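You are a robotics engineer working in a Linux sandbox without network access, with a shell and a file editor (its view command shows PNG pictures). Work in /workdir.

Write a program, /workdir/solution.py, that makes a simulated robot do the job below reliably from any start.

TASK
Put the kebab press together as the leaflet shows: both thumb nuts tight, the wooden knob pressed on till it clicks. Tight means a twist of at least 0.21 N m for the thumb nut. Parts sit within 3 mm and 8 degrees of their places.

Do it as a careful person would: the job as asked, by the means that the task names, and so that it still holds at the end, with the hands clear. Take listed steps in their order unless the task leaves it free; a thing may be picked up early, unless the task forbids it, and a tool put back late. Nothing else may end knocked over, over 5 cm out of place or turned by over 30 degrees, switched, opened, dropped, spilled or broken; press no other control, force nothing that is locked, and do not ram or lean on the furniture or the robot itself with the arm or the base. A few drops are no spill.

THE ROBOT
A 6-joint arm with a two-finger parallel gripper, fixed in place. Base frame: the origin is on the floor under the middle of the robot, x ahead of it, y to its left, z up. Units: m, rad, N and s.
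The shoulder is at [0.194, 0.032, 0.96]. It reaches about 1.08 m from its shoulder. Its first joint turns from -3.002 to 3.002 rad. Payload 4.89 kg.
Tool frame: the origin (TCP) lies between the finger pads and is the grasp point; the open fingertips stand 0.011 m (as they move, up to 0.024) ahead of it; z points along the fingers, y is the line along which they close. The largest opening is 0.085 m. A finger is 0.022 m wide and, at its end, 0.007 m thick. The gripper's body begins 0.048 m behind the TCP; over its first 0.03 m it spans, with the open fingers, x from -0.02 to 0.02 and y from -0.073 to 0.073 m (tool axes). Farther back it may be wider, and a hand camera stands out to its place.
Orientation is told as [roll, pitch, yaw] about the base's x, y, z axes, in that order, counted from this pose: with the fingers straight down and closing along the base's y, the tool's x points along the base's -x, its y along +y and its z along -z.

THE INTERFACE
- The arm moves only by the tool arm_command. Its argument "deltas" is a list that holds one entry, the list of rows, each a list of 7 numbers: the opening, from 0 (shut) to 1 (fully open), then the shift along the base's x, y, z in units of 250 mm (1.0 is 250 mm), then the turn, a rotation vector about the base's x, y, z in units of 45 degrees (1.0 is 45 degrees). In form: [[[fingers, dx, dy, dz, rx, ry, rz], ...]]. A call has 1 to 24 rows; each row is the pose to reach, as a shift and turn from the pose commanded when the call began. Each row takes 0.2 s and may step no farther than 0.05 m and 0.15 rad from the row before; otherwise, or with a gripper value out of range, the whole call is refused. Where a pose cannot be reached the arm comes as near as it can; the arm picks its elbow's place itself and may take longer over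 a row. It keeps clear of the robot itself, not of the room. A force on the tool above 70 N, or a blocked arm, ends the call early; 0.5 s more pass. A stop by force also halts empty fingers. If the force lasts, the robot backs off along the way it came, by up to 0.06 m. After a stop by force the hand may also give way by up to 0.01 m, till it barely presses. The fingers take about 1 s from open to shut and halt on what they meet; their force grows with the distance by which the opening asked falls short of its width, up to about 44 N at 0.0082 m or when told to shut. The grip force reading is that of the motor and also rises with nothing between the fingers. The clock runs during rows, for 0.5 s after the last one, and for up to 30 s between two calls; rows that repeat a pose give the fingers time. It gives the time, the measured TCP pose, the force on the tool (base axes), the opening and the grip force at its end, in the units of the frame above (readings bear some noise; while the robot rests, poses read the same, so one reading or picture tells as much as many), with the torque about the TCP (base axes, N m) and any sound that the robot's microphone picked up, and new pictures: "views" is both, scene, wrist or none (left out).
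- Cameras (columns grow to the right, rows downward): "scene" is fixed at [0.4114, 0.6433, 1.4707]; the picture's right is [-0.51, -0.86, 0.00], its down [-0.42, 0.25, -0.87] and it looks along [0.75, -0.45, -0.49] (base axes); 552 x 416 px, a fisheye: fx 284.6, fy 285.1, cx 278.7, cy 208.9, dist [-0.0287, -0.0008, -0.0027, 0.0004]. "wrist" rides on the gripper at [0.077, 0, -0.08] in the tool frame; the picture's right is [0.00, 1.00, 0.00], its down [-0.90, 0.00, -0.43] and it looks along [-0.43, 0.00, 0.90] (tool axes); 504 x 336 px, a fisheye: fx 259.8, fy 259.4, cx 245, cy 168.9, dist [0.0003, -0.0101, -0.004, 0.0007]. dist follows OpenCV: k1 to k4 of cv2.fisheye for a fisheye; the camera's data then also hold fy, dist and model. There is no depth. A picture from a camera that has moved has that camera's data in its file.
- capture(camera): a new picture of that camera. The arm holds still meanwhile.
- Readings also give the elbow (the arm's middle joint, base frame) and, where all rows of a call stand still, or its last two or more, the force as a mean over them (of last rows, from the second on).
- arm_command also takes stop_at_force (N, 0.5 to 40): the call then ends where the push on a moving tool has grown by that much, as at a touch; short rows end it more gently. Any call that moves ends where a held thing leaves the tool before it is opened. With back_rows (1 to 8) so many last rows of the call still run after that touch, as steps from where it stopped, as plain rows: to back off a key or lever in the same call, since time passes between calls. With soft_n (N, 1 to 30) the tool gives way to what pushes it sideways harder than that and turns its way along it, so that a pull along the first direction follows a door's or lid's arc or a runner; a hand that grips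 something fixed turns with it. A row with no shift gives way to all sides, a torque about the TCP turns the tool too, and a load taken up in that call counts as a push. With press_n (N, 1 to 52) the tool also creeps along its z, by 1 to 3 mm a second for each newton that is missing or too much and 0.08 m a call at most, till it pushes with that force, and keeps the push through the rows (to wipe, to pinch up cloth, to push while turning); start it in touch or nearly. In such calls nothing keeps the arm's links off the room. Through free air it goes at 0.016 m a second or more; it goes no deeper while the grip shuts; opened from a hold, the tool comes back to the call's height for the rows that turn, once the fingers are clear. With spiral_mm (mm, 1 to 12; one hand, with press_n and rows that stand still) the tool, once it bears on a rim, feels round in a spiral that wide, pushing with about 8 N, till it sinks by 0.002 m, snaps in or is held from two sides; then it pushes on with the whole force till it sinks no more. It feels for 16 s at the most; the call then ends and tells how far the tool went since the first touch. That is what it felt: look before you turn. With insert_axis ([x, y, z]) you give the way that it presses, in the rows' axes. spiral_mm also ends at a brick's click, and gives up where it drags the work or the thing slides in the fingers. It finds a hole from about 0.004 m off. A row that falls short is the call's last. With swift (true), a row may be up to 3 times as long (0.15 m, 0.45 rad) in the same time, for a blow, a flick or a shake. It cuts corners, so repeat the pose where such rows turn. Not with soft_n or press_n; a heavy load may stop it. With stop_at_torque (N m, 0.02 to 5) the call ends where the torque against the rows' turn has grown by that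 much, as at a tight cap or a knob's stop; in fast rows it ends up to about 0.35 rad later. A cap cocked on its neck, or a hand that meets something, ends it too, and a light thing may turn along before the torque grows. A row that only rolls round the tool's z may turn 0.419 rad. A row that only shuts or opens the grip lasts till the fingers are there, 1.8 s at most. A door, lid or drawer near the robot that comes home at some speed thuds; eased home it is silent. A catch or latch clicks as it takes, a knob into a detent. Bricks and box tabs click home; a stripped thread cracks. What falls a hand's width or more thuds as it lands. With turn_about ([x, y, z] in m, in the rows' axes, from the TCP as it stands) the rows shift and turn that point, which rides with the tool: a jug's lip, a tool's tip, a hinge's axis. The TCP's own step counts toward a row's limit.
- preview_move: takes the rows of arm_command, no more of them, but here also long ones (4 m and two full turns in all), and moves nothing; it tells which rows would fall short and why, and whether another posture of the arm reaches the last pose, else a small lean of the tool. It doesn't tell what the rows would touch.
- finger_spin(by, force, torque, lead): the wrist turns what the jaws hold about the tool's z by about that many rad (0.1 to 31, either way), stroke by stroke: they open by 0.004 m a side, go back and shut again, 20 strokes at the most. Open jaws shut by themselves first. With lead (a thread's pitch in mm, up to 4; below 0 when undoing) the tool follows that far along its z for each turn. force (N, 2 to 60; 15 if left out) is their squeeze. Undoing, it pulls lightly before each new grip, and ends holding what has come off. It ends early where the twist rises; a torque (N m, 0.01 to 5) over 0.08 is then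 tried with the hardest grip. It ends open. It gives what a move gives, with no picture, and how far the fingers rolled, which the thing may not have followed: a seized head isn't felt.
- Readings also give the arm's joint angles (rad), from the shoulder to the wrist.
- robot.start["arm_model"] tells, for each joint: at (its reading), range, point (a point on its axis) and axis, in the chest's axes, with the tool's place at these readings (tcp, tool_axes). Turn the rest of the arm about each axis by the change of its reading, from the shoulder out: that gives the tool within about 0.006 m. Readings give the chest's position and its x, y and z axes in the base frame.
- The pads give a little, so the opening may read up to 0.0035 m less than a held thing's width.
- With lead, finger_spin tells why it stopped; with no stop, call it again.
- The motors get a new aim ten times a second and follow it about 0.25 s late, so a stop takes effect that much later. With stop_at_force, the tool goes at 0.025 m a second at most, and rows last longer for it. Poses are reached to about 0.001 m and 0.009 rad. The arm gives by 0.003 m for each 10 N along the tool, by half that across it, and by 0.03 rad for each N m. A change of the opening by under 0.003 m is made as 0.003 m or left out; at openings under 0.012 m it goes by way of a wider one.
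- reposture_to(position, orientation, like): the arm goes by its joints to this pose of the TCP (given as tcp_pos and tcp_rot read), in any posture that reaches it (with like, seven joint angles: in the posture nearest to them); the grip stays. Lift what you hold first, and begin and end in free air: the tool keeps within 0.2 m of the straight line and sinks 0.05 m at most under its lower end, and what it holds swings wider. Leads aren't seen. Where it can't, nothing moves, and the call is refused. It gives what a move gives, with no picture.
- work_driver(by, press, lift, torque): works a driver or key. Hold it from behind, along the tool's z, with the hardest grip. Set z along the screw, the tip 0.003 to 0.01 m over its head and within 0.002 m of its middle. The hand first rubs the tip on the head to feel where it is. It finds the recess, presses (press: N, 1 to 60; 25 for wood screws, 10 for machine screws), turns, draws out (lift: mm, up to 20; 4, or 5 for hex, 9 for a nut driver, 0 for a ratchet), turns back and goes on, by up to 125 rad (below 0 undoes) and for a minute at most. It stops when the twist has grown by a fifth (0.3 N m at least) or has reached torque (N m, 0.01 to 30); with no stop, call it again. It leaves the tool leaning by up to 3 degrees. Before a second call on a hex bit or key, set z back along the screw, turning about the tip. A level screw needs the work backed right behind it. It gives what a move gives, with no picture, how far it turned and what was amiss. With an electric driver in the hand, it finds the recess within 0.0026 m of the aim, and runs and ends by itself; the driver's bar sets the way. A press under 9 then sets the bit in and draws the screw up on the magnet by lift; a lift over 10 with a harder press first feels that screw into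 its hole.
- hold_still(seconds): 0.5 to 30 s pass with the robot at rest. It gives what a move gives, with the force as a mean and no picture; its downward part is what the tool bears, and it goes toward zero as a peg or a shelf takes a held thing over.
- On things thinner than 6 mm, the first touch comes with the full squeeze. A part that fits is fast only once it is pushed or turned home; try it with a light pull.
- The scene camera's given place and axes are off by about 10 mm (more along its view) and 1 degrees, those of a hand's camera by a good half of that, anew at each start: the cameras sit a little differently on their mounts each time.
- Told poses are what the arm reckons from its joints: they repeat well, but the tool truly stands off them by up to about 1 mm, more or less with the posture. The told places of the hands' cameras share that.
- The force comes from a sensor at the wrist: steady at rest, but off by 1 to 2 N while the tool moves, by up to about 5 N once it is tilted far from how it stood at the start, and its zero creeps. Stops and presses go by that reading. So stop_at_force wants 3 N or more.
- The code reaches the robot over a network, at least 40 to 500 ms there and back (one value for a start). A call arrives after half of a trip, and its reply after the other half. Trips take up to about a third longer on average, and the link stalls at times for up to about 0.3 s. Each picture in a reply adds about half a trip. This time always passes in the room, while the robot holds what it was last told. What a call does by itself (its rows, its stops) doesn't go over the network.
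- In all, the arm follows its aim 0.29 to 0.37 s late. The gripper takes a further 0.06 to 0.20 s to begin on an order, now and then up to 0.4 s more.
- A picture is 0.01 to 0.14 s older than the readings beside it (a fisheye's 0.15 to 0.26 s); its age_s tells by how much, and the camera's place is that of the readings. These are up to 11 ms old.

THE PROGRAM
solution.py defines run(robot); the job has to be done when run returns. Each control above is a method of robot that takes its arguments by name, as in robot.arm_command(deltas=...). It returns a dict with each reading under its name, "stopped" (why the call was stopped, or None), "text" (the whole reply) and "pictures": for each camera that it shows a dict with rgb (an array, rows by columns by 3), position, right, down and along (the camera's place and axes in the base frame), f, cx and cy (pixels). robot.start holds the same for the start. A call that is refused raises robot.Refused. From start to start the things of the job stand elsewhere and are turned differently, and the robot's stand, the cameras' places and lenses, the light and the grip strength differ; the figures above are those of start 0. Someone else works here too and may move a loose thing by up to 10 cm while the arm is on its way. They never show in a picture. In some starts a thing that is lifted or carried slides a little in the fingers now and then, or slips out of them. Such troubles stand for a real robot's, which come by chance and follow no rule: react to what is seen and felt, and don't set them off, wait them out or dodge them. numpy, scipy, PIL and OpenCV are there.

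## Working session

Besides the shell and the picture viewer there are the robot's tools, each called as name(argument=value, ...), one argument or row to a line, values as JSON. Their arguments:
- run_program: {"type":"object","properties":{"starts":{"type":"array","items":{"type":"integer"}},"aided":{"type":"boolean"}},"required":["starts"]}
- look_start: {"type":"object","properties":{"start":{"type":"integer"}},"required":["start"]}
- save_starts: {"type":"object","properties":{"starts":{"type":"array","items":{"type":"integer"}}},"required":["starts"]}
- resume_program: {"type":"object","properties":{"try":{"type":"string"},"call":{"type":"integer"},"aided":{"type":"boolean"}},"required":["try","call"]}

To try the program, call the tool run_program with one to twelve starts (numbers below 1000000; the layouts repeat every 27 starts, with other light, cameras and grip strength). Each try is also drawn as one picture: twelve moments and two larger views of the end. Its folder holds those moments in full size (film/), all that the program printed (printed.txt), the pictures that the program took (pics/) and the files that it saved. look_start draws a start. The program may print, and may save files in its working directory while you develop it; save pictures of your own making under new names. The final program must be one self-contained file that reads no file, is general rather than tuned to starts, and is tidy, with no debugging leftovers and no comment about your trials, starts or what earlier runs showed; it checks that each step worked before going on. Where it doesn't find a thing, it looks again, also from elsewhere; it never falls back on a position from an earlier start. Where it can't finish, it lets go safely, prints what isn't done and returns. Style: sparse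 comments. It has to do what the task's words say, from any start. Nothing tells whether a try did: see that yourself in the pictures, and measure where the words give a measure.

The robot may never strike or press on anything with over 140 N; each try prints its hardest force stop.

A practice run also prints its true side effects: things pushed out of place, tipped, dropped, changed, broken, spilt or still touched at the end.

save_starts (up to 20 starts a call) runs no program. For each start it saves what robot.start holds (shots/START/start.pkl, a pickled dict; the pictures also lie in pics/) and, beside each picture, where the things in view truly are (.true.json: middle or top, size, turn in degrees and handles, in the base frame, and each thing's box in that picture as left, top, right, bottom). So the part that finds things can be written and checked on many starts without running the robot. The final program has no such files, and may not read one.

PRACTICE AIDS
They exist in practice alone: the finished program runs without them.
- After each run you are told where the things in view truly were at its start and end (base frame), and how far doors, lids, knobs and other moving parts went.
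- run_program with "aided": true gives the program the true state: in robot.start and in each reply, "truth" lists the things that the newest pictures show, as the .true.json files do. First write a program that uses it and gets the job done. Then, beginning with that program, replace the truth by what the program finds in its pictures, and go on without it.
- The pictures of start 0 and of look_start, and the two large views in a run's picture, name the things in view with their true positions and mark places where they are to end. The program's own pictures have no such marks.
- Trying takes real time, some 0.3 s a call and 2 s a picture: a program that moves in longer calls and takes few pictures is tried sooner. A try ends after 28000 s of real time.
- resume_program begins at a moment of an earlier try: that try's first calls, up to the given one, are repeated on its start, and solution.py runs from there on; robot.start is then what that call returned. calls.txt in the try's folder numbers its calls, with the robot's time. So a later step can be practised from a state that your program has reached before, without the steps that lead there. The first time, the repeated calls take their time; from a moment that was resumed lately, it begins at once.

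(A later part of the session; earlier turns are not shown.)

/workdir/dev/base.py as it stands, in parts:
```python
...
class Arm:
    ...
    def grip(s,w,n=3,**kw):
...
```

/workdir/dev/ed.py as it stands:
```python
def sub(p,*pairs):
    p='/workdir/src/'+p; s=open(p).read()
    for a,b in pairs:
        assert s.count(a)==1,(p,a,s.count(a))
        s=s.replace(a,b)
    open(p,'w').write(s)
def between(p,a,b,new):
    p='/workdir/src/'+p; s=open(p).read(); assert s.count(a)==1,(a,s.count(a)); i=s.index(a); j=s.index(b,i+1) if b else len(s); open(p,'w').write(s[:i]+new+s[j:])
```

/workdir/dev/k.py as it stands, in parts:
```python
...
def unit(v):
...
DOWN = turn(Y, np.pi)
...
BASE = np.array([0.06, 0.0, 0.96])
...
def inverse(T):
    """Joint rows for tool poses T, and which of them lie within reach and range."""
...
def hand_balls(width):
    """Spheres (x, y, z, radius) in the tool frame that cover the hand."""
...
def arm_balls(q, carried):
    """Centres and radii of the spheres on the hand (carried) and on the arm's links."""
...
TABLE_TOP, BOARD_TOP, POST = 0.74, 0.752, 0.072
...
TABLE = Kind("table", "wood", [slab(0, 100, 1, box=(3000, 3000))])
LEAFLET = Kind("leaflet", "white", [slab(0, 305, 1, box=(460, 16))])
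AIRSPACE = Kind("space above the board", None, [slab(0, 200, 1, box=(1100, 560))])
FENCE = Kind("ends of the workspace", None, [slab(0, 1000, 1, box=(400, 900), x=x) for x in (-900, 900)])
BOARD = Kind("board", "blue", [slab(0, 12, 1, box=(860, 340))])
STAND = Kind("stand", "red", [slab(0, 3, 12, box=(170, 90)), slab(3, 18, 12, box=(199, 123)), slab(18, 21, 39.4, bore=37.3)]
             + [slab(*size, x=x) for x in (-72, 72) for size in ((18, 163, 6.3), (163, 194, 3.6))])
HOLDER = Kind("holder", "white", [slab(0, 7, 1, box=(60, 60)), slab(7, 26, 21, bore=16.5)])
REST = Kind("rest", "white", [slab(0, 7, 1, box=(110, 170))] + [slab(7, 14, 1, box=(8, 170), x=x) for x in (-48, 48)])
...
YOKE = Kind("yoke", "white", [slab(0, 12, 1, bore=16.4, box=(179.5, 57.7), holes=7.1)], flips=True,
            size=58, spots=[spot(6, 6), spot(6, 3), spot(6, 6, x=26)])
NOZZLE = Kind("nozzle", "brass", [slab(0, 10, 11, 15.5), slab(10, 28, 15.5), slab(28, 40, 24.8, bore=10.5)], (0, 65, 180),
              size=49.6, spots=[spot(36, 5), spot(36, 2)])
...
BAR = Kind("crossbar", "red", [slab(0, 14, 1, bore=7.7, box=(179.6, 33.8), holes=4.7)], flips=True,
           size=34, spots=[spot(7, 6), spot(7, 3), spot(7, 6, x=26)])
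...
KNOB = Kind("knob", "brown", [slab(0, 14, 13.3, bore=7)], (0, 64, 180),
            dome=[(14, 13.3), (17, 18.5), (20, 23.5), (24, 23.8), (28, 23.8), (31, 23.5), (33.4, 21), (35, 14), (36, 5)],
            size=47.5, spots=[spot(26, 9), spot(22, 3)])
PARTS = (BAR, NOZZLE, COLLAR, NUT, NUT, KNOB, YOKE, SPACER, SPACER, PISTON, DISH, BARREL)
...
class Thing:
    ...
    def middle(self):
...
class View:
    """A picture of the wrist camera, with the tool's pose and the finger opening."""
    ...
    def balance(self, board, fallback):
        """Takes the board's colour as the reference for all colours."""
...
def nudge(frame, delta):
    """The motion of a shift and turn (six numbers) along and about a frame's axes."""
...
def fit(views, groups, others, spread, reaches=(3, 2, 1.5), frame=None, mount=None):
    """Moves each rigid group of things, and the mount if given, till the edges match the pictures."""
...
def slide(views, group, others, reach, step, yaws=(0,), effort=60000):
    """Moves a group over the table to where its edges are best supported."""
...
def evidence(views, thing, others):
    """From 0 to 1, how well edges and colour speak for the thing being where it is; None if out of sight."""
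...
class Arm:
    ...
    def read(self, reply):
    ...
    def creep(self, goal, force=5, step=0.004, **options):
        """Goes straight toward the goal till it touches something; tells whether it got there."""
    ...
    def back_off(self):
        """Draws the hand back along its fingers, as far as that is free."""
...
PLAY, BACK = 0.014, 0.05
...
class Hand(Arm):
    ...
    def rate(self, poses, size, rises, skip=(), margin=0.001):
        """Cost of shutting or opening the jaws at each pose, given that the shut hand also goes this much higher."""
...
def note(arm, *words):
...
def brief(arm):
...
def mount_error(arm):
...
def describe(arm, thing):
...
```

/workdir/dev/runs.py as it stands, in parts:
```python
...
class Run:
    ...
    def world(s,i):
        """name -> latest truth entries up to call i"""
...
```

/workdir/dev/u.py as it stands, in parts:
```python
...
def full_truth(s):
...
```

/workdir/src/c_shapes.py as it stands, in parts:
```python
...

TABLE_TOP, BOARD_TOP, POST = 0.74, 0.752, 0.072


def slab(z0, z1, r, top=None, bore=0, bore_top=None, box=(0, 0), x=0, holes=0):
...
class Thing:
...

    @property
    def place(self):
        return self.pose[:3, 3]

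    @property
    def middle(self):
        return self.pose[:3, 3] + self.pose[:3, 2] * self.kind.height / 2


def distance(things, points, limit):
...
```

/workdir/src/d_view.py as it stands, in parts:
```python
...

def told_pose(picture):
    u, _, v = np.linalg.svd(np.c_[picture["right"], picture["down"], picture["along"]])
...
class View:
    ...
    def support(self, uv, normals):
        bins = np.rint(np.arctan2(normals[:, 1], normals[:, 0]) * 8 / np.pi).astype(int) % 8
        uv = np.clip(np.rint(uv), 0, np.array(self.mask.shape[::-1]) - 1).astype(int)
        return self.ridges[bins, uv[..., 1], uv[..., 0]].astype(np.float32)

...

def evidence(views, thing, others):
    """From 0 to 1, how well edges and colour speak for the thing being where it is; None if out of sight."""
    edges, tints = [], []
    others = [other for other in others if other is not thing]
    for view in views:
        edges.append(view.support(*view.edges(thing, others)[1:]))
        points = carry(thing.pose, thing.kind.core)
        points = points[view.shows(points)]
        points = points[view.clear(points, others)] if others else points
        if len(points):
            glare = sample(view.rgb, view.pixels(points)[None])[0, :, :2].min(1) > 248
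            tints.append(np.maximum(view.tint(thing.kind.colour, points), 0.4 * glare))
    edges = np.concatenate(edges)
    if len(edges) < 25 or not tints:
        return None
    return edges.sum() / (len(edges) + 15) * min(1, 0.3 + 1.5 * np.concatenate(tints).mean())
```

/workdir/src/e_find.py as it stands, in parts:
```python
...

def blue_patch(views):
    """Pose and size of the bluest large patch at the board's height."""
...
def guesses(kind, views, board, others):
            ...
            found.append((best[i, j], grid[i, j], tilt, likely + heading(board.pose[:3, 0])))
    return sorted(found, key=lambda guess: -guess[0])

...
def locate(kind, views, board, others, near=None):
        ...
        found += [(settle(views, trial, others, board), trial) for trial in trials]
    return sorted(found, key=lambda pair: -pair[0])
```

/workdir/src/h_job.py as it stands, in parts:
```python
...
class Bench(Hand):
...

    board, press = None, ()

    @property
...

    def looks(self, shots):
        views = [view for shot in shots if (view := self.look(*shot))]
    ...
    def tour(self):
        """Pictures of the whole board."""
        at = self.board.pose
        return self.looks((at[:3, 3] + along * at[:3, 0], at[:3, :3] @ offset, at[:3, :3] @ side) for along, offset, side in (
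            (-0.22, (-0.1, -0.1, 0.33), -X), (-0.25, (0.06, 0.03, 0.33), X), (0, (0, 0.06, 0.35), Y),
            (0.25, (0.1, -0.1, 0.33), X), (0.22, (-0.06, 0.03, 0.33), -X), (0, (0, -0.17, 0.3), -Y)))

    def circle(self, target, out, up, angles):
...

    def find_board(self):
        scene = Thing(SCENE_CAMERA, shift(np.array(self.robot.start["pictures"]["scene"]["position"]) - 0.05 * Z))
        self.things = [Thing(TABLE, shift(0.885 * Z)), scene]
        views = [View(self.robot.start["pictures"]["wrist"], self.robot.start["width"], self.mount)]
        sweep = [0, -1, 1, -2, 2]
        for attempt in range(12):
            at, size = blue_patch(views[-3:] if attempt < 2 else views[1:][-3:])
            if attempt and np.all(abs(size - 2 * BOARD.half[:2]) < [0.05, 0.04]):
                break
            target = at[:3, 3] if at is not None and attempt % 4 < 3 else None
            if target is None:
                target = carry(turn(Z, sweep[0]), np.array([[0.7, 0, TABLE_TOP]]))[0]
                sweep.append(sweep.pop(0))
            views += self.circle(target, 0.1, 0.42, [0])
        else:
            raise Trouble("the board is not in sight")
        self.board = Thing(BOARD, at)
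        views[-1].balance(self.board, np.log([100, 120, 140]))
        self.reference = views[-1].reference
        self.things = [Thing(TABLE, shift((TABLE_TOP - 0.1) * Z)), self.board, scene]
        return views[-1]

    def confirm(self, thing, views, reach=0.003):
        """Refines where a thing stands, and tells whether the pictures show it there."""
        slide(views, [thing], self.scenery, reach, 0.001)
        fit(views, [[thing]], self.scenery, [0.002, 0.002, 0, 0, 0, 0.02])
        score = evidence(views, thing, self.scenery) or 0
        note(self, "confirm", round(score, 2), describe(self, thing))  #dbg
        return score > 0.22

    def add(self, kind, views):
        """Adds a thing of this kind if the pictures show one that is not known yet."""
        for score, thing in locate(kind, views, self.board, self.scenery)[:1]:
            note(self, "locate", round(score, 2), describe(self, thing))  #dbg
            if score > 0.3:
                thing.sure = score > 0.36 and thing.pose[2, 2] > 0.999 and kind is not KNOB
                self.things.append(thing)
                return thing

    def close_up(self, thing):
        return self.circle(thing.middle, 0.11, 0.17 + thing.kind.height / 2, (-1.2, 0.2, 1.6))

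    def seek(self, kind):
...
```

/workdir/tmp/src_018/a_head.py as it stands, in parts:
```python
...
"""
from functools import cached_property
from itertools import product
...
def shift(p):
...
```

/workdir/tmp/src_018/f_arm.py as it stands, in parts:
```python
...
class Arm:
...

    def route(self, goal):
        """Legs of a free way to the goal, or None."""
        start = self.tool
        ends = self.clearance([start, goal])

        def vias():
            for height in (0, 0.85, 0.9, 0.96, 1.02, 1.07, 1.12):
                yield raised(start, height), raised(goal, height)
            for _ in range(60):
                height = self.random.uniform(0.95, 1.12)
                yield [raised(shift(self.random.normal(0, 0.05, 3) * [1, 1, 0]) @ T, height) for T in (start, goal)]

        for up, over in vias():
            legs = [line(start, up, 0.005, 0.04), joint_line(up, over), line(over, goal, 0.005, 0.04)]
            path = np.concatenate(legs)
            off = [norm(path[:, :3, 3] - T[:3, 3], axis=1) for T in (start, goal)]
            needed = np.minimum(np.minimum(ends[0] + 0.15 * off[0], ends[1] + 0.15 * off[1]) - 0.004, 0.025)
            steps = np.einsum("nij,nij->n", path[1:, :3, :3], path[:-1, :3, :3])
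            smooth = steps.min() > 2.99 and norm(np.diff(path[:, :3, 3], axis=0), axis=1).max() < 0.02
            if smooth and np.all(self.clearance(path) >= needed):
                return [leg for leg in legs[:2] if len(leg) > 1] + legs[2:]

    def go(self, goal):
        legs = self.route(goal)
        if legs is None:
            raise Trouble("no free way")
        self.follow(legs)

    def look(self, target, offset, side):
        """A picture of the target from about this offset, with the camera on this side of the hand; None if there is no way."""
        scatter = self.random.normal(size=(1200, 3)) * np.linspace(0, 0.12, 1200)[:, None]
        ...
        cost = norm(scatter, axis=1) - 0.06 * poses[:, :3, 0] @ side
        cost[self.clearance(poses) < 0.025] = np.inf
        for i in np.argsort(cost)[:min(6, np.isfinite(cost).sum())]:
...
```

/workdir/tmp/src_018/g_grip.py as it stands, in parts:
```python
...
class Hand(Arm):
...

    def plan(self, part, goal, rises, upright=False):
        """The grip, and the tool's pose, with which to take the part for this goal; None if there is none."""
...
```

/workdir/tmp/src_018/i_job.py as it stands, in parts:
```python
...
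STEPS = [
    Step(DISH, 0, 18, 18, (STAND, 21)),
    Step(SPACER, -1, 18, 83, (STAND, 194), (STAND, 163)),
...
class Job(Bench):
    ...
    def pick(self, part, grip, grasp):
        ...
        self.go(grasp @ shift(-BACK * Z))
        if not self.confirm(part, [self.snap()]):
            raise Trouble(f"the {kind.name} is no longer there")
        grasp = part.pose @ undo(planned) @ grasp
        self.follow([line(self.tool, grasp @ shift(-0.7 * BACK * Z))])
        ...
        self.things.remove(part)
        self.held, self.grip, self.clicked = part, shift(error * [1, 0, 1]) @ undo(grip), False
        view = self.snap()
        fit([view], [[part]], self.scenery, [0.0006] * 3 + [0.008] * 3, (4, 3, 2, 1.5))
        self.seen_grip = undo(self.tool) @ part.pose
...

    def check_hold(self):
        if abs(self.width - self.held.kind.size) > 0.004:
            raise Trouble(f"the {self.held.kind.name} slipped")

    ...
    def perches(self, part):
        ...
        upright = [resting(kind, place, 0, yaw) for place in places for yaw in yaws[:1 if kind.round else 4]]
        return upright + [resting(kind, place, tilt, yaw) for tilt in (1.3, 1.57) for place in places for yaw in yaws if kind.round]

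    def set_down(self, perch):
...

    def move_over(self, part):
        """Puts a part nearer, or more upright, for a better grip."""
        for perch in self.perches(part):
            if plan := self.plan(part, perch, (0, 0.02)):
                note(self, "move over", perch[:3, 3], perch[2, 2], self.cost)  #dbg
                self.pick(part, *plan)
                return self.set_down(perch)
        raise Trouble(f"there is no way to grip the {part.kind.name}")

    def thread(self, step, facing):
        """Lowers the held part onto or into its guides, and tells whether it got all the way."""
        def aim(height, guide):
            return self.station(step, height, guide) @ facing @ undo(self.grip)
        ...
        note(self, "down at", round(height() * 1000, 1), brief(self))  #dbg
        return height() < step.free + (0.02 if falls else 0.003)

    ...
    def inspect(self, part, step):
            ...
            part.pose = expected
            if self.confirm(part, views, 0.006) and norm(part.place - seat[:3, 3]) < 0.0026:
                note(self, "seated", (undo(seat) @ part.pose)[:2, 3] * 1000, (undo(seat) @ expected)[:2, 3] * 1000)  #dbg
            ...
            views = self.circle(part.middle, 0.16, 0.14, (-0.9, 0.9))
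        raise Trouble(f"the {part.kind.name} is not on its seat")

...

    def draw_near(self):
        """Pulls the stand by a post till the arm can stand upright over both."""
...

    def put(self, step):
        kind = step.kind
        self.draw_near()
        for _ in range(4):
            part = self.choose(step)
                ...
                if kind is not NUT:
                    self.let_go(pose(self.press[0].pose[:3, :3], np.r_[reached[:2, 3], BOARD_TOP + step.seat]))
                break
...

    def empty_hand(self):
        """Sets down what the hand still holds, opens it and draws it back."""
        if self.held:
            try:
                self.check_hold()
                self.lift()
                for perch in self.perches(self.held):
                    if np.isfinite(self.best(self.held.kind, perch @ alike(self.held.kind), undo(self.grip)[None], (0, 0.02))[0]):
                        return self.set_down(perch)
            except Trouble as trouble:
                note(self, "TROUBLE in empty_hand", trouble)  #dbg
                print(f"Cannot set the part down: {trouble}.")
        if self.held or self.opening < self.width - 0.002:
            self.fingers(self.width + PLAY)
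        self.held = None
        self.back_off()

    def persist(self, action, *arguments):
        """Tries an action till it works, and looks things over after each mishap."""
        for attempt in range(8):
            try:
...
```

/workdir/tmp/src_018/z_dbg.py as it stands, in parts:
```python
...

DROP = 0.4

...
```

```bash
cd /workdir/dev && export OMP_NUM_THREADS=1 OPENBLAS_NUM_THREADS=1; python3 - <<'E'
from ed import *
between('f_arm.py','    def route(self, goal):','    def go(self, goal):','''    def route(self, goal):
        """Legs of a roomy way to the goal, else of the least narrow one; None if there is none."""
        start = self.tool
        ends = np.maximum(self.clearance([start, goal]), [-0.01, -1])
        best, least = None, 0.005

        def vias():
            for height in (0, 0.85, 0.9, 0.96, 1.02, 1.07, 1.12):
                yield raised(start, height), raised(goal, height)
            for _ in range(60):
                height = self.random.uniform(0.95, 1.12)
                yield [raised(shift(self.random.normal(0, 0.05, 3) * [1, 1, 0]) @ T, height) for T in (start, goal)]

        for up, over in vias() if ends[1] > -0.01 else ():
            legs = [line(start, up, 0.005, 0.04), joint_line(up, over), line(over, goal, 0.005, 0.04)]
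            path = np.concatenate(legs)
            steps = np.einsum("nij,nij->n", path[1:, :3, :3], path[:-1, :3, :3])
            if steps.min() < 2.99 or norm(np.diff(path[:, :3, 3], axis=0), axis=1).max() > 0.02:
                continue
            off = [norm(path[:, :3, 3] - T[:3, 3], axis=1) for T in (start, goal)]
            gaps = np.where(off[0] < 0.006, 1, self.clearance(path))
            wanted = np.repeat([0.01, 0.025, 0.01], [len(leg) for leg in legs])
            tight = gaps < np.minimum(np.minimum(ends[0] + 0.15 * off[0], ends[1] + 0.15 * off[1]) - 0.004, wanted)
            if (room := gaps[tight].min(initial=1)) > least:
                best, least = [leg for leg in legs[:2] if len(leg) > 1] + legs[2:], room
            if not tight.any():
                break
        return best

''')
sub('f_arm.py',("cost[self.clearance(poses) < 0.025] = np.inf","cost[self.gaps(poses, 0.085).min(-1) < 0.025] = np.inf"),
("""                self.follow(legs)
                return self.snap()""","""                self.follow(legs)
                if self.opening < 0.085:
                    self.fingers(0.085)
                return self.snap()"""))
between('g_grip.py','    def plan(self',None,'''    def plan(self, part, goal, rises, upright=False, cant=0):
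        """The grip, and the tool's pose, with which to take the part for this goal; None if there is none."""
        kind = part.kind
        grips, costs = holds(kind)
        if upright:
            costs = np.where(grips[:, 2, 2] < -0.999, costs, np.inf)
        costs = costs + self.best(kind, goal @ alike(kind), grips, rises, [part])[0]
        grips, costs = grips[np.isfinite(costs)], costs[np.isfinite(costs)]
        more, poses = self.best(kind, part.pose @ alike(kind, {-cant, cant}), grips, (0, 0.01), [part])
        if np.isfinite(more).any():
            i = np.argmin(costs + more)
            self.cost = np.round([costs[i], more[i], cant], 2)  #dbg
            return grips[i], poses[i] @ grips[i]
''')
between('h_job.py','    def find_board(self):',None,'''    def find_board(self):
        self.things = [Thing(TABLE, shift(0.885 * Z))]
        views = [View(self.robot.start["pictures"]["wrist"], self.robot.start["width"], self.mount)]
        sweep = [0, -1, 1, -2, 2]
        for attempt in range(12):
            at, size = blue_patch(views[-3:] if attempt < 2 else views[1:][-3:])
            if attempt and np.all(abs(size - 2 * BOARD.half[:2]) < [0.05, 0.04]):
                break
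            target = at[:3, 3] if at is not None and attempt % 4 < 3 else None
            if target is None:
                target = carry(turn(Z, sweep[0]), np.array([[0.7, 0, TABLE_TOP]]))[0]
                sweep.append(sweep.pop(0))
            views += self.circle(target, 0.1, 0.42, [0])
        else:
            raise Trouble("the board is not in sight")
        self.board = Thing(BOARD, at)
        views[-1].balance(self.board, np.log([100, 120, 140]))
        self.reference = views[-1].reference
        self.things = [Thing(TABLE, shift((TABLE_TOP - 0.1) * Z)), self.board, Thing(FENCE, at)]
        return views[-1]

    def confirm(self, thing, views, reach=0.003):
        """Refines where a thing stands, and gives the evidence for its being there."""
        slide(views, [thing], self.scenery, reach, 0.001)
        fit(views, [[thing]], self.scenery, [0.002, 0.002, 0, 0, 0, 0.02])
        score = evidence(views, thing, self.scenery) or 0
        note(self, "confirm", round(score, 2), describe(self, thing))  #dbg
        return score

    def missing(self, kind):
        return sum(thing.kind is kind for thing in self.things) < PARTS.count(kind)

    def add(self, found, least=0.3):
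        """Takes the best of the found things as known, if enough speaks for it."""
        for score, thing in found[:1]:
            note(self, "locate", round(score, 2), describe(self, thing))  #dbg
            if score > least:
                thing.sure = score > 0.36 and thing.pose[2, 2] > 0.999 and thing.kind is not KNOB
                self.things.append(thing)
                return thing

    def spot(self, kind, views):
        return self.add(locate(kind, views, self.board, self.scenery))

    def close_up(self, thing):
        """What a close look shows where a thing seems to be, however it may lie there."""
        self.things.append(thing)
        try:
            views = self.circle(thing.middle, 0.11, 0.17 + thing.kind.height / 2, (-1.2, 0.2, 1.6))
        finally:
            self.things.remove(thing)
        found = locate(thing.kind, views, self.board, self.scenery, thing.middle)
        return ranked(found + [(settle(views, thing, self.scenery, self.board), thing)])

    def study(self, part):
        self.things.remove(part)
        if found := self.add(self.close_up(part)):
            found.sure = True

    def seek(self, kind):
        """Looks for a thing on and round the board, and takes a close look at whatever is like it."""
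        spots = np.array([(x, abs(x) / 6, BOARD.height) for x in (0, 0.27, -0.27, 0.5, -0.5)])
        places = sorted(carry(self.board.pose, spots), key=lambda place: norm(place - self.last_held))
        seen, found = [], []
        for place in [np.r_[self.last_held[:2], BOARD_TOP], *places]:
            views = self.circle(place, 0.11, 0.3, (-1.5, 0, 1.5, 3))
            for score, thing in locate(kind, views, self.board, self.scenery)[:3]:
                if score > 0.15 and all(norm(thing.middle - other) > 0.04 for other in seen):
                    note(self, "seek", round(score, 2), describe(self, thing))  #dbg
                    seen.append(thing.middle)
                    found = ranked(found + self.close_up(thing))
                    if found[0][0] > 0.4:
                        break
            if thing := self.add(found, 0.3 if place is places[-1] else 0.34):
                thing.sure = True
                return thing
        raise Trouble(f"the {kind.name} is not in sight")

    def calibrate(self, views):
        flat = [[thing] for thing in self.loose if thing.pose[2, 2] > 0.999]
        fit(views, flat + [self.press], self.scenery, [0.003, 0.003, 0, 0, 0, 0.02], (3, 2, 1.5, 1.5), mount=self.mount)
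        note(self, "mount", mount_error(self))  #dbg

    def survey(self):
        """Calibrates the camera and finds everything."""
        self.board, self.press = None, ()
        views = [self.find_board()]
        self.last_held = self.board.place
        self.things.append(Thing(LEAFLET, self.board.pose @ shift([-0.05, 0.22, 0]) @ turn(X, -0.47)))
        views += self.tour()
        fit(views, [[self.board]], [], [0.02, 0.02, 0, 0, 0, 0.05], (30, 20, 14, 10, 7, 6, 3, 3, 2, 2, 2), mount=self.mount)
        if (evidence(views, self.board, []) or 0) < 0.33:
            raise Trouble("the board cannot be made out")
        self.things[-1].pose = leaflet_pose(views, self.board)
        self.press = [self.spot(STAND, views) or self.seek(STAND)]
        for kind in PARTS:
            self.spot(kind, views)
            if kind is NOZZLE:
                self.calibrate(views)
        for kind, riders in ((HOLDER, [NOZZLE]), (REST, [YOKE, BAR])):
            if middles := [thing.middle[:2] for thing in self.loose if thing.kind in riders]:
                rack = Thing(kind, pose(self.board.pose[:3, :3], np.r_[np.mean(middles, 0), BOARD_TOP]))
                slide(views, [rack], self.scenery, 0.06, 0.002)
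                if self.confirm(rack, views) > 0.22:
                    self.things.append(rack)
        views += self.circle(self.press[0].middle, 0.15, 0.17, (-1.3, 0, 1.3))
        views += self.circle(self.press[0].middle, 0.04, 0.22, (2.5, -2.5))
        self.calibrate(views)
        note(self, "stand", describe(self, self.press[0]))  #dbg

    def follow_stand(self, views):
        """Finds the stand again, and with it all that is on it."""
        stand, known = self.press[0], self.press[0].pose
        mounts = [undo(known) @ thing.pose for thing in self.press]

        def move(at):
            for thing, mount in zip(self.press, mounts):
                thing.pose = at @ turn(Z, np.pi * (at[:3, 0] @ known[:3, 0] < 0)) @ mount

        found = []
        for at in [known] + [thing.pose for _, thing in locate(STAND, views, self.board, [])[:1]]:
            move(at)
            found.append((self.confirm(stand, views), stand.pose))
        score, at = ranked(found)[0]
        move(at if score > 0.22 else known)
        if score <= 0.22:
            raise Trouble("the stand is not in sight")

    def review(self):
        """Looks everything over again, and forgets the parts that are no longer in their places."""
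        self.go(raised(self.tool, 1.02))
        views = self.tour()
        self.follow_stand(views)
        views += self.circle(self.press[0].middle, 0.15, 0.19, (-1.3, 0, 1.3))
        self.follow_stand(views)
        for thing in self.loose:
            if (score := self.confirm(thing, views)) < 0.36:
                self.things.remove(thing)
                if not self.add(locate(thing.kind, views, self.board, self.scenery), max(0.3, 1.2 * score)) and score > 0.2:
                    self.add([(score, thing)], 0)
        return views
''')
sub('h_job.py',('''        at = self.board.pose
        return self.looks((at[:3, 3] + along * at[:3, 0], at[:3, :3] @ offset, at[:3, :3] @ side) for along, offset, side in (
            (-0.22, (-0.1, -0.1, 0.33), -X), (-0.25, (0.06, 0.03, 0.33), X), (0, (0, 0.06, 0.35), Y),
            (0.25, (0.1, -0.1, 0.33), X), (0.22, (-0.06, 0.03, 0.33), -X), (0, (0, -0.17, 0.3), -Y)))
''','''        R, middle = self.board.pose[:3, :3], self.board.place
        with self.avoiding(Thing(AIRSPACE, self.board.pose)):
            return self.looks((middle + along * R[:, 0], R @ offset, R @ side) for along, offset, side in (
                (-0.22, (-0.1, -0.1, 0.33), -X), (-0.25, (0.06, 0.03, 0.33), X), (0, (0, 0.06, 0.35), Y),
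                (0.25, (0.1, -0.1, 0.33), X), (0.22, (-0.06, 0.03, 0.33), -X), (0, (0, -0.17, 0.3), -Y)))
'''),
('''        self.things.append(thing)
        try:
            views = self.circle(thing.middle, 0.11, 0.17 + thing.kind.height / 2, (-1.2, 0.2, 1.6))
        finally:
            self.things.remove(thing)
''','''        with self.avoiding(thing):
            views = self.circle(thing.middle, 0.11, 0.17 + thing.kind.height / 2, (-1.2, 0.2, 1.6))
'''),
('''    def looks(self, shots):''','''    @contextmanager
    def avoiding(self, thing):
        self.things.append(thing)
        try:
            yield
        finally:
            self.things.remove(thing)

    def looks(self, shots):'''),
("    board, press = None, ()\n","    board, press, last_held = None, (), None\n"))
sub('a_head.py',("from functools import","from contextlib import contextmanager\nfrom functools import"))
sub('e_find.py',("    return sorted(found, key=lambda guess: -guess[0])","    return ranked(found)"),("    return sorted(found, key=lambda pair: -pair[0])","    return ranked(found)"),
("def blue_patch(views):",'''def ranked(entries):
    return sorted(entries, key=lambda entry: -entry[0])


def blue_patch(views):'''))
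E
cat ../tmp/a.txt ../tmp/b.txt; ls -la ../tmp/hyp*
```

```text
-rw-r--r-- 1 agent agent 5 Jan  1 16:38 ../tmp/hyp1.pkl
```

```bash
cd /workdir/dev && export OMP_NUM_THREADS=1 OPENBLAS_NUM_THREADS=1; python3 - <<'E'
from ed import *
sub('i_job.py',
("Step(DISH, 0, 18, 18, (STAND, 21)),","Step(DISH, 0, 18, 20, (STAND, 27)),"),
('''        if not self.confirm(part, [self.snap()]):
            raise Trouble(f"the {kind.name} is no longer there")
''','''        if self.confirm(part, [self.snap()], 0.015) < 0.16 or norm(part.place - planned[:3, 3]) > 0.005:
            raise Trouble(f"the {kind.name} is no longer there")
'''),
("        self.held, self.grip, self.clicked = part, shift(error * [1, 0, 1]) @ undo(grip), False\n",
 "        self.held, self.grip, self.clicked = part, shift(error * [1, 0, 1]) @ undo(grip), False\n        self.taken_from = part.pose\n"),
('''        return upright + [resting(kind, place, tilt, yaw) for tilt in (1.3, 1.57) for place in places for yaw in yaws if kind.round]
''','''        tilts = (1.3, 1.57) if len(kind.rests) > 1 else ()
        return upright + [resting(kind, place, tilt, yaw) for tilt, place, yaw in product(tilts, places, yaws)]
'''),
("return height() < step.free + (0.02 if falls else 0.003)","return height() < step.free + (0.02 if falls else 0.0045)"),
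("if self.confirm(part, views, 0.006) and norm","if self.confirm(part, views, 0.006) > 0.22 and norm"),
('''        raise Trouble(f"the {part.kind.name} is not on its seat")''','''        part.sure = False
        raise Trouble(f"the {part.kind.name} is not on its seat")'''),
("self.let_go(pose(self.press[0].pose[:3, :3], np.r_[reached[:2, 3], BOARD_TOP + step.seat]))","self.let_go(pose(self.press[0].pose[:3, :3], np.r_[reached[:2, 3], BOARD_TOP + step.seat]))"),
)
between('i_job.py','    def move_over(self','    def thread(self','''    def move_over(self, part):
        """Puts a part nearer, or more upright, for a better grip."""
        perches = self.perches(part)
        for cant, perch in product((0, 0.08, 0.16), perches):
            if plan := self.plan(part, perch, (0, 0.02), cant=cant):
                note(self, "move over", perch[:3, 3], perch[2, 2], self.cost)  #dbg
                self.pick(part, *plan)
                return self.set_down(perch)
        part.sure = False
        raise Trouble(f"there is no way to grip the {part.kind.name}")

''')
between('i_job.py','    def draw_near(self','    def put(self','''    def berth(self):
        """Where to move the stand if the arm cannot stand upright over both posts or get past them to a part."""
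        stand, reaches = self.press[0], []
        for part in self.loose:
            poses = (part.pose @ alike(part.kind) @ holds(part.kind)[0][:, None]).reshape(-1, 4, 4)
            costs = self.rate(poses, part.kind.size, (0,), [part, stand])
            if np.isfinite(costs).any():
                reaches.append(arm_balls(inverse(poses[np.isfinite(costs)])[0], hand_balls(part.kind.size + PLAY)))

        def serves(at, slack):
            trial = Thing(STAND, at)
            return norm((carry(at, POSTS) - BASE)[:, :2], axis=1).max() < 0.867 - slack and all(
                (distance([trial], centres, radii + 0.05) - radii).min(1).max() > slack for centres, radii in reaches)

        if serves(stand.pose, 0.002):
            return None
        ticks = np.arange(-0.15, 0.151, 0.01)
        moves = np.array([(x, y, 0, 0, 0, yaw) for x, y, yaw in product(ticks, ticks, np.arange(-0.45, 0.46, 0.09))])
        poses = nudge(shift(stand.place), moves) @ stand.pose
        ways = norm(carry(poses, POSTS) - carry(stand.pose, POSTS), axis=-1)
        around = [thing for thing in self.scenery if thing not in self.press]
        for at in poses[np.argsort(ways.sum(1) + ways.max(1))]:
            on_board = np.all(abs(carry(undo(self.board.pose) @ at, POSTS)[:, :2]) < BOARD.half[:2] - 0.03)
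            if on_board and serves(at, 0.012) and distance(around, carry(line(stand.pose, at, 0.02), STAND.body), 0.02).min() > 0.008:
                return at

    def make_room(self):
        """Pulls the stand into its berth, a post at a time."""
        stand = self.press[0]
        for pulls in range(7):
            if (goal := self.berth()) is None:
                break
            ways = carry(goal, POSTS) - carry(stand.pose, POSTS)
            way, post = ways[norm(ways, axis=1).argmax()], POSTS[norm(ways, axis=1).argmax()]
            way *= min(1, 0.04 / norm(way))
            grips, costs = holds(POLE)
            poses = stand.pose @ shift(post) @ alike(POLE) @ grips[:, None]
            costs = costs[:, None] + self.rate(poses, POLE.size, ()) + self.rate(shift(way) @ poses, POLE.size, (), self.press)
            note(self, "drag", ways, costs.min())  #dbg
            if np.isinf(costs.min()):
                break
            grasp = poses.reshape(-1, 4, 4)[costs.argmin()]
            self.opening = POLE.size + PLAY
            self.go(grasp @ shift(-BACK * Z))
            if not self.creep(grasp, 8):
                raise Trouble("the fingers met something on their way to the post")
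            self.fingers(0)
            self.creep(shift(way) @ self.tool, 35)
            note(self, "dragged", brief(self))  #dbg
            self.fingers(POLE.size + PLAY)
            pivot = carry(stand.pose, -post[None])[0]
            before, after = (carry(stand.pose, post[None])[0] - pivot + k * (self.tool - grasp)[:3, 3] * [1, 1, 0] for k in (0, 1))
            motion = nudge(shift(pivot), [*(after - norm(before) * unit(after)), 0, 0, np.cross(unit(before), unit(after))[2]])
            for thing in self.press:
                thing.pose = motion @ thing.pose
            self.back_off()
            self.follow_stand(self.circle(stand.middle, 0.15, 0.2, (-1.3, 0, 1.3)))
        if pulls:
            self.review()

    def review(self):
        """Also finds the missing parts anew, first of all on the seat that is to be filled next."""
        views = super().review()
        step = STEPS[len(self.press) - 1]
        for height in (step.seat, step.guides[0][1] - 0.002)[:1 + (step.kind is NUT)]:
            part = Thing(step.kind, self.station(step, height))
            if self.missing(step.kind) and self.confirm(part, views) > 0.3:
                self.things.append(part)
        for kind in PARTS:
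            if self.missing(kind):
                self.spot(kind, views)

    def choose(self, step):
        """The nearest loose part for this step, once it is known well enough to be gripped."""
        for _ in range(5):
            if self.missing(step.kind):
                self.seek(step.kind)
            parts = [thing for thing in self.loose if thing.kind is step.kind]
            part = min(parts, key=lambda thing: norm(thing.place - self.station(step, step.free)[:3, 3]))
            if part.sure:
                return part
            self.study(part)
        raise Trouble(f"the {step.kind.name} cannot be made out")

''')
sub('i_job.py',("        self.draw_near()\n","        self.make_room()\n"))
between('i_job.py','    def empty_hand(self','    def persist(self','''    def empty_hand(self):
        """Sets down what the hand still holds, opens it and draws it back."""
        part = self.held
        if part and self.holding:
            try:
                self.lift()
                for perch in [*self.perches(part), self.taken_from]:
                    if np.isfinite(self.best(part.kind, perch @ alike(part.kind), undo(self.grip)[None], (0, 0.02), margin=-0.0015)[0]):
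                        return self.set_down(perch)
            except Trouble as trouble:
                note(self, "TROUBLE in empty_hand", trouble)  #dbg
                print(f"Mishap while setting the {part.kind.name} down: {trouble}.")
        if self.held:
            self.held, self.last_held = None, self.held.middle
        if self.opening < self.width - 0.002 or self.width < 0.002:
            self.fingers(self.width + PLAY)
        self.back_off()

''')
sub('i_job.py',('''    def check_hold(self):
        if abs(self.width - self.held.kind.size) > 0.004:
''','''    @property
    def holding(self):
        return abs(self.width - self.held.kind.size) < 0.004

    def check_hold(self):
        if not self.holding:
'''),("for attempt in range(8):","for attempt in range(7):"))
sub('c_shapes.py',("TABLE_TOP, BOARD_TOP, POST = 0.74, 0.752, 0.072\n","TABLE_TOP, BOARD_TOP, POST = 0.74, 0.752, 0.072\nPOSTS = np.array([-POST * X, POST * X])\n"))
E
cat > t17.py <<'E'
"""berth on truth"""
from u import *
class Fake(Job):
    def __init__(s): s.tool=shift([.5,0,1.05])@DOWN; s.width=s.opening=.085; s.held=None
for s in [int(a) for a in sys.argv[1:]] or range(27):
    T,B=full_truth(s); h=Fake(); t0=time.time(); h.board=B
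    h.things=[Thing(TABLE,shift((TABLE_TOP-.1)*Z)),B,Thing(FENCE,B.pose),Thing(LEAFLET,B.pose@shift([-0.075,0.275,0])@turn(X,-0.4))]+T
    st=[t for t in T if t.kind is STAND][0]; h.press=[st]; at=h.berth()
    print(s,'%.0fs'%(time.time()-t0),None if at is None else (carry(at,POSTS)-carry(st.pose,POSTS))[:,:2].round(3).tolist(),flush=True)
E
ls -la ../tmp/hyp*; cat ../tmp/a.txt ../tmp/b.txt; python3 t17.py | grep -v None
```

```text
-rw-r--r-- 1 agent agent 5 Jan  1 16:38 ../tmp/hyp1.pkl
9 1s [[-0.007, 0.003], [-0.033, -0.003]]
17 52s [[-0.101, -0.064], [-0.139, -0.116]]
```

```bash
cd /workdir/dev; ps aux | grep t16 | grep -v grep | wc -l; ls -la ../tmp/hyp*; cat ../tmp/a.txt ../tmp/b.txt; grep -n "def berth\|def make_room\|def review\|def holding" ../src/*.py
```

```text
0
-rw-r--r-- 1 agent agent 38236768 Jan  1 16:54 ../tmp/hyp0.pkl
-rw-r--r-- 1 agent agent 30118222 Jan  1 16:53 ../tmp/hyp1.pkl
../src/h_job.py:177:    def review(self):
../src/i_job.py:84:    def holding(self):
../src/i_job.py:288:    def berth(self):
../src/i_job.py:314:    def make_room(self):
../src/i_job.py:348:    def review(self):
```

```bash
cd /workdir/dev && export OMP_NUM_THREADS=1 OPENBLAS_NUM_THREADS=1; python3 - <<'E'
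from ed import *
sub('i_job.py',("for centres, radii in reaches)\n","for centres, radii in reaches)\n"),("        def serves(at, slack):","        reaches.sort(key=lambda reach: len(reach[0]))\n\n        def serves(at, slack):"),
("hand_balls(part.kind.size + PLAY)))\n\n        reaches.sort","hand_balls(part.kind.size + PLAY)))\n        reaches.sort"))
E
cat > t18.py <<'E'
import pickle,numpy as np,collections
H=pickle.load(open('../tmp/hyp0.pkl','rb'))+pickle.load(open('../tmp/hyp1.pkl','rb'))
def cat(h,k): return np.concatenate([f[k] for f in h['f']])
def base(h):
    e=cat(h,'sup'); t=np.maximum(cat(h,'tint'),.4*cat(h,'glare'))
    return 0 if len(e)<25 or not len(t) else e.sum()/(len(e)+15)*min(1,.3+1.5*t.mean())
def colour(h):
    t=np.maximum(cat(h,'tint'),.4*cat(h,'glare')); return min(1,.3+1.5*t.mean()) if len(t) else 0
def cells(h,nb=4,pr=3):
    out=[]
    for f in h['f']:
        b=np.rint(np.arctan2(f['n'][:,1],f['n'][:,0])*nb/np.pi).astype(int)%nb
        out+=[(f['sup'][b==i].mean(),(b==i).sum()) for i in range(nb) if (b==i).any()]
    return np.array(out)
def geo(h,nb=4,cap=12,eps=.03):
    c=cells(h,nb)
    if not len(c) or c[:,1].sum()<25: return 0
    w=np.minimum(c[:,1],cap); n=c[:,1].sum()
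    return (np.exp(np.average(np.log(c[:,0]+eps),weights=w))-eps)*n/(n+15)*colour(h)
def views(h): return sum(len(f['sup'])>20 for f in h['f'])
def halo(h):
    a=cat(h,'halo'); return a.mean() if len(a) else 0
F={'base':base,'geo':geo,'geo*v':lambda h:geo(h)*min(1,.4+.2*views(h)),'geo*v*halo':lambda h:geo(h)*min(1,.4+.2*views(h))*(1-.5*max(0,halo(h)-.3))}
for k in sorted({h['kind'] for h in H}):
    T=[h for h in H if h['kind']==k and 0<=h['err']<.004 and views(h)==3 and h['dist']<.33]
    best={}
    for h in T:
        key=(h['run'],h['calls'],*np.round(h['mid'][:2]*40)); best[key]=max(best.get(key,h),h,key=base)
    T=list(best.values())
    N=[h for h in H if h['kind']==k and h['err']>.03]
    print(k,len(T),len(N))
    for n,f in F.items():
        t=np.sort([f(h) for h in T]); b=np.sort([f(h) for h in N])[::-1]
        print('   %-11s'%n,'true',t[:3].round(2),np.median(t).round(2),'false',b[:6].round(2))
E
python3 t18.py 2>&1 | grep -v Warn
```

```text
barrel 10 220
   base        true [0.4  0.41 0.41] 0.43 false [0.45 0.42 0.42 0.41 0.39 0.39]
   geo         true [0.39 0.4  0.41] 0.42 false [0.31 0.3  0.28 0.27 0.27 0.26]
   geo*v       true [0.39 0.4  0.41] 0.42 false [0.26 0.25 0.24 0.22 0.22 0.22]
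   geo*v*halo  true [0.39 0.39 0.4 ] 0.42 false [0.25 0.24 0.23 0.22 0.21 0.21]
collar 3 7
   base        true [0.53 0.55 0.58] 0.55 false [0.24 0.22 0.12 0.12 0.1  0.1 ]
   geo         true [0.52 0.55 0.58] 0.55 false [0.18 0.15 0.1  0.09 0.09 0.06]
   geo*v       true [0.52 0.55 0.58] 0.55 false [0.15 0.11 0.1  0.09 0.09 0.06]
   geo*v*halo  true [0.52 0.55 0.58] 0.55 false [0.15 0.11 0.1  0.09 0.09 0.06]
crossbar 5 97
   base        true [0.54 0.55 0.55] 0.55 false [0.35 0.35 0.34 0.33 0.33 0.32]
   geo         true [0.49 0.51 0.51] 0.51 false [0.26 0.25 0.24 0.24 0.24 0.23]
   geo*v       true [0.49 0.51 0.51] 0.51 false [0.2  0.2  0.19 0.18 0.18 0.17]
   geo*v*halo  true [0.49 0.51 0.51] 0.51 false [0.2  0.2  0.19 0.18 0.18 0.16]
dish 10 192
   base        true [0.34 0.38 0.38] 0.4 false [0.33 0.3  0.3  0.3  0.3  0.29]
   geo         true [0.36 0.36 0.37] 0.39 false [0.29 0.29 0.28 0.27 0.27 0.26]
   geo*v       true [0.36 0.36 0.37] 0.39 false [0.25 0.24 0.24 0.24 0.23 0.22]
   geo*v*halo  true [0.36 0.36 0.37] 0.39 false [0.24 0.23 0.22 0.22 0.22 0.21]
knob 9 103
   base        true [0.32 0.44 0.48] 0.51 false [0.27 0.25 0.25 0.24 0.24 0.23]
   geo         true [0.31 0.44 0.48] 0.51 false [0.25 0.2  0.2  0.19 0.19 0.19]
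   geo*v       true [0.31 0.44 0.48] 0.51 false [0.18 0.16 0.15 0.15 0.15 0.15]
   geo*v*halo  true [0.31 0.44 0.48] 0.51 false [0.18 0.16 0.15 0.15 0.15 0.15]
nozzle 6 111
   base        true [0.55 0.55 0.55] 0.56 false [0.39 0.38 0.38 0.37 0.37 0.37]
   geo         true [0.54 0.55 0.56] 0.56 false [0.39 0.35 0.32 0.32 0.32 0.31]
   geo*v       true [0.54 0.55 0.56] 0.56 false [0.28 0.24 0.23 0.23 0.23 0.23]
   geo*v*halo  true [0.54 0.55 0.56] 0.56 false [0.28 0.24 0.23 0.23 0.23 0.23]
piston 7 175
   base        true [0.42 0.43 0.45] 0.46 false [0.38 0.35 0.34 0.33 0.31 0.31]
   geo         true [0.41 0.43 0.43] 0.44 false [0.37 0.26 0.25 0.24 0.24 0.23]
   geo*v       true [0.41 0.43 0.43] 0.44 false [0.3  0.24 0.24 0.21 0.21 0.19]
   geo*v*halo  true [0.41 0.43 0.43] 0.44 false [0.24 0.23 0.22 0.21 0.21 0.19]
spacer 14 177
   base        true [0.44 0.45 0.47] 0.52 false [0.33 0.31 0.31 0.3  0.3  0.29]
   geo         true [0.39 0.39 0.4 ] 0.46 false [0.3  0.22 0.22 0.21 0.21 0.21]
   geo*v       true [0.39 0.39 0.4 ] 0.46 false [0.22 0.21 0.21 0.19 0.18 0.18]
   geo*v*halo  true [0.39 0.39 0.4 ] 0.46 false [0.22 0.21 0.21 0.19 0.18 0.18]
thumb nut 8 74
   base        true [0.52 0.53 0.53] 0.53 false [0.39 0.34 0.3  0.29 0.28 0.28]
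   geo         true [0.5  0.51 0.52] 0.53 false [0.38 0.28 0.27 0.24 0.24 0.23]
   geo*v       true [0.5  0.51 0.52] 0.53 false [0.24 0.23 0.23 0.23 0.22 0.22]
   geo*v*halo  true [0.5  0.51 0.52] 0.53 false [0.21 0.21 0.21 0.2  0.2  0.18]
yoke 10 203
   base        true [0.23 0.3  0.34] 0.46 false [0.44 0.38 0.35 0.35 0.35 0.34]
   geo         true [0.23 0.27 0.32] 0.44 false [0.32 0.27 0.26 0.24 0.23 0.23]
   geo*v       true [0.23 0.27 0.32] 0.44 false [0.22 0.19 0.19 0.18 0.17 0.17]
   geo*v*halo  true [0.23 0.27 0.32] 0.41 false [0.22 0.19 0.19 0.18 0.17 0.17]
```

```bash
cd /workdir/dev && export OMP_NUM_THREADS=1 OPENBLAS_NUM_THREADS=1; python3 - <<'E'
from ed import *
between('d_view.py','def evidence(',None,'''def evidence(views, thing, others):
    """From 0 to 1, how well its colour, and its edges of every direction in every view, speak for a thing being there."""
    groups, tints, seen = [], [], 0
    others = [other for other in others if other is not thing]
    for view in views:
        _, uv, normals = view.edges(thing, others)
        support, bins = view.support(uv, normals), direction(normals, 4)
        groups += [(support[bins == i].mean(), np.sum(bins == i)) for i in np.unique(bins)]
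        seen += len(uv) > 20
        points = carry(thing.pose, thing.kind.core)
        points = points[view.shows(points)]
        points = points[view.clear(points, others)] if others else points
        if len(points):
            glare = sample(view.rgb, view.pixels(points)[None])[0, :, :2].min(1) > 248
            tints.append(np.maximum(view.tint(thing.kind.colour, points), 0.4 * glare))
    if not seen or not tints:
        return 0
    means, counts = np.array(groups).T
    edges = np.exp(np.average(np.log(means + 0.03), weights=np.minimum(counts, 12))) - 0.03
    coverage = counts.sum() / (counts.sum() + 15) * (2 + min(seen, 3)) / (2 + min(len(views), 3))
    return edges * coverage * min(1, 0.3 + 1.5 * np.concatenate(tints).mean())
''')
sub('d_view.py',("""        bins = np.rint(np.arctan2(normals[:, 1], normals[:, 0]) * 8 / np.pi).astype(int) % 8
""",""),("return self.ridges[bins, uv","return self.ridges[direction(normals, 8), uv"),
("def told_pose(picture):",'''def direction(normals, count):
    return np.rint(np.arctan2(normals[:, 1], normals[:, 0]) * count / np.pi).astype(int) % count


def told_pose(picture):'''))
import re
for f in ('e_find.py','h_job.py','i_job.py'):
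    p='/workdir/src/'+f; s=open(p).read()
    s=re.sub(r'\((evidence\([^()]*\)) or 0\)',r'\1',s); s=re.sub(r'(evidence\([^()]*\)) or 0',r'\1',s); open(p,'w').write(s)
sub('z_dbg.py',("DROP = 0.4","DROP = 0"))
E
grep -n "evidence(" ../src/*.py | cut -c1-170
cat > t8.py <<'E'
"""survey detection on the first tour of each run"""
from runs import *
for name in [n for n in sorted(os.listdir('/workdir/runs')) if os.path.exists('/workdir/runs/'+n+'/notes.txt') and (n[:3] in sys.argv[2:])][int(sys.argv[1])::2]:
    R=Run(name); first=R.at('locate')[0]; V=R.views(1,first)[-7:]; W=R.world(first); t0=time.time()
    known=[Thing(LEAFLET,leaflet_pose(V,R.board))]; out=['board %.2f'%evidence(V,R.board,[])]
    for k in (STAND,*PARTS):
        F=locate(k,V,R.board,known)
        if not F: out.append(k.name+' NONE'); continue
        sc,t=F[0]; err=lambda t:min(norm(t.middle-w['centre']) for w in W if KINDS.get(w['name']) is k)*1000
        false=[s for s,x in F if err(x)>12]; tilt=np.degrees(np.arccos(t.pose[2,2].clip(-1,1)))
        out.append('%s %.2f'%(k.name[-4:],sc)+('/%.2f'%max(false) if false else '')+(' ERR%.0f'%err(t) if err(t)>4 else '')+(' t%.0f'%tilt if tilt>1 else ''))
        known.append(t)
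    print(name[2:],'%.0fs'%(time.time()-t0),' '.join(out),flush=True)
E
python3 -c "import u"; (python3 t8.py 0 017 018 > ../tmp/a.txt 2>&1 & sleep 3; python3 t8.py 1 017 018 > ../tmp/b.txt 2>&1; wait); cat ../tmp/a.txt ../tmp/b.txt
```

```text
../src/d_view.py:224:def evidence(views, thing, others):
../src/e_find.py:100:    free, score = thing.pose, evidence(views, thing, others)
../src/e_find.py:107:    flat = evidence(views, thing, others)
../src/e_find.py:139:    return sorted(trials, key=lambda trial: -evidence(views, trial, others))[:4]
../src/h_job.py:77:        score = evidence(views, thing, self.scenery)
../src/h_job.py:140:        if evidence(views, self.board, []) < 0.33:
../src/i_job.py:71:        note(self, "bias", round(evidence([view], part, self.scenery), 2), offset(pose(self.tool[:3, :3], part.middle), self.tool @ self.grip, part.pos
7_start12 30s board 0.47 tand 0.42 sbar 0.50 zzle 0.51 llar 0.49  nut 0.54  nut 0.54 knob 0.36/0.16 t180 yoke 0.48 acer 0.55 acer 0.56 ston 0.46 dish 0.42 rrel 0.43
7_start20 46s board 0.43 tand 0.40 sbar 0.51 zzle 0.41/0.17 llar 0.53  nut 0.55  nut 0.54 knob 0.30/0.14 ERR7 t64 yoke 0.49 acer 0.61 acer 0.59 ston 0.44 dish 0.35/0.26 rrel 0.42/0.00
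7_start7 33s board 0.46 tand 0.44 sbar 0.44 zzle 0.49 llar 0.52  nut 0.50  nut 0.49 knob 0.51 yoke 0.46 acer 0.53 acer 0.53 ston 0.42 dish 0.39 rrel 0.41/0.14
8_start11 42s board 0.48 tand 0.45 sbar 0.51 zzle 0.40/0.22 llar 0.51  nut 0.55  nut 0.47 knob 0.46 yoke 0.47 acer 0.55 acer 0.50 ston 0.49 dish 0.41/0.06 rrel 0.40
8_start16 31s board 0.44 tand 0.43 sbar 0.50 zzle 0.47 llar 0.45  nut 0.52  nut 0.52 knob 0.54 yoke 0.49 acer 0.58 acer 0.54 ston 0.36 dish 0.36/0.07 rrel 0.44
8_start4 24s board 0.41 tand 0.44 sbar 0.53 zzle 0.45 llar 0.51  nut 0.53  nut 0.50 knob 0.47 yoke 0.49 acer 0.56 acer 0.54 ston 0.46 dish 0.38/0.06 rrel 0.46
8_start8 36s board 0.46 tand 0.42 sbar 0.53 zzle 0.39 llar 0.52  nut 0.46  nut 0.46 knob 0.50 yoke 0.46 acer 0.56 acer 0.55 ston 0.46 dish 0.39/0.07 rrel 0.39/0.14
7_start17 32s board 0.50 tand 0.42 sbar 0.49 zzle 0.48 llar 0.44/0.18  nut 0.53  nut 0.45 knob 0.50 yoke 0.50/0.14 acer 0.57 acer 0.51 ston 0.47 dish 0.39/0.08 rrel 0.43/0.13
7_start3 50s board 0.46 tand 0.40 sbar 0.50 zzle 0.37/0.20 llar 0.49  nut 0.46/0.22  nut 0.44/0.22 knob 0.43 yoke 0.49 acer 0.52 acer 0.42/0.12 t90 ston 0.46 dish 0.33/0.24 rrel 0.36/0.13
7_start9 122s board 0.32 tand 0.27/0.12 sbar 0.20/0.11 ERR7 t2 zzle 0.23/0.20 ERR10 llar 0.20/0.16 ERR4 t30  nut 0.23/0.16 ERR9 t90  nut 0.23/0.16 ERR7 knob 0.31/0.31 ERR18 yoke 0.27/0.27 ERR238 acer 0.23/0.14 ERR5 acer 0.20/0.14 ERR5 ston 0.19/0.15 ERR7 dish 0.27/0.22 ERR5 rrel 0.18/0.18 ERR458 t90
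8_start14 34s board 0.47 tand 0.45 sbar 0.51 zzle 0.50 llar 0.54  nut 0.54  nut 0.42/0.15 knob 0.49 yoke 0.52/0.13 acer 0.54 acer 0.49/0.05 ston 0.47 dish 0.37/0.06 rrel 0.39/0.11
8_start17 33s board 0.50 tand 0.43 sbar 0.49 zzle 0.46 llar 0.43/0.23  nut 0.53  nut 0.46 knob 0.49 yoke 0.50/0.14 acer 0.56 acer 0.50 ston 0.47 dish 0.38/0.22 rrel 0.44/0.10
8_start6 43s board 0.44 tand 0.47 sbar 0.52 zzle 0.38/0.23 llar 0.49  nut 0.54  nut 0.44 knob 0.54 yoke 0.49 acer 0.57 acer 0.40/0.13 ston 0.51 dish 0.39/0.20 rrel 0.44
8_start9 31s board 0.44 tand 0.43 sbar 0.51 zzle 0.48 llar 0.36/0.19 t30  nut 0.55  nut 0.53 knob 0.44 yoke 0.49 acer 0.58 acer 0.55 ston 0.44 dish 0.39/0.07 rrel 0.44
```

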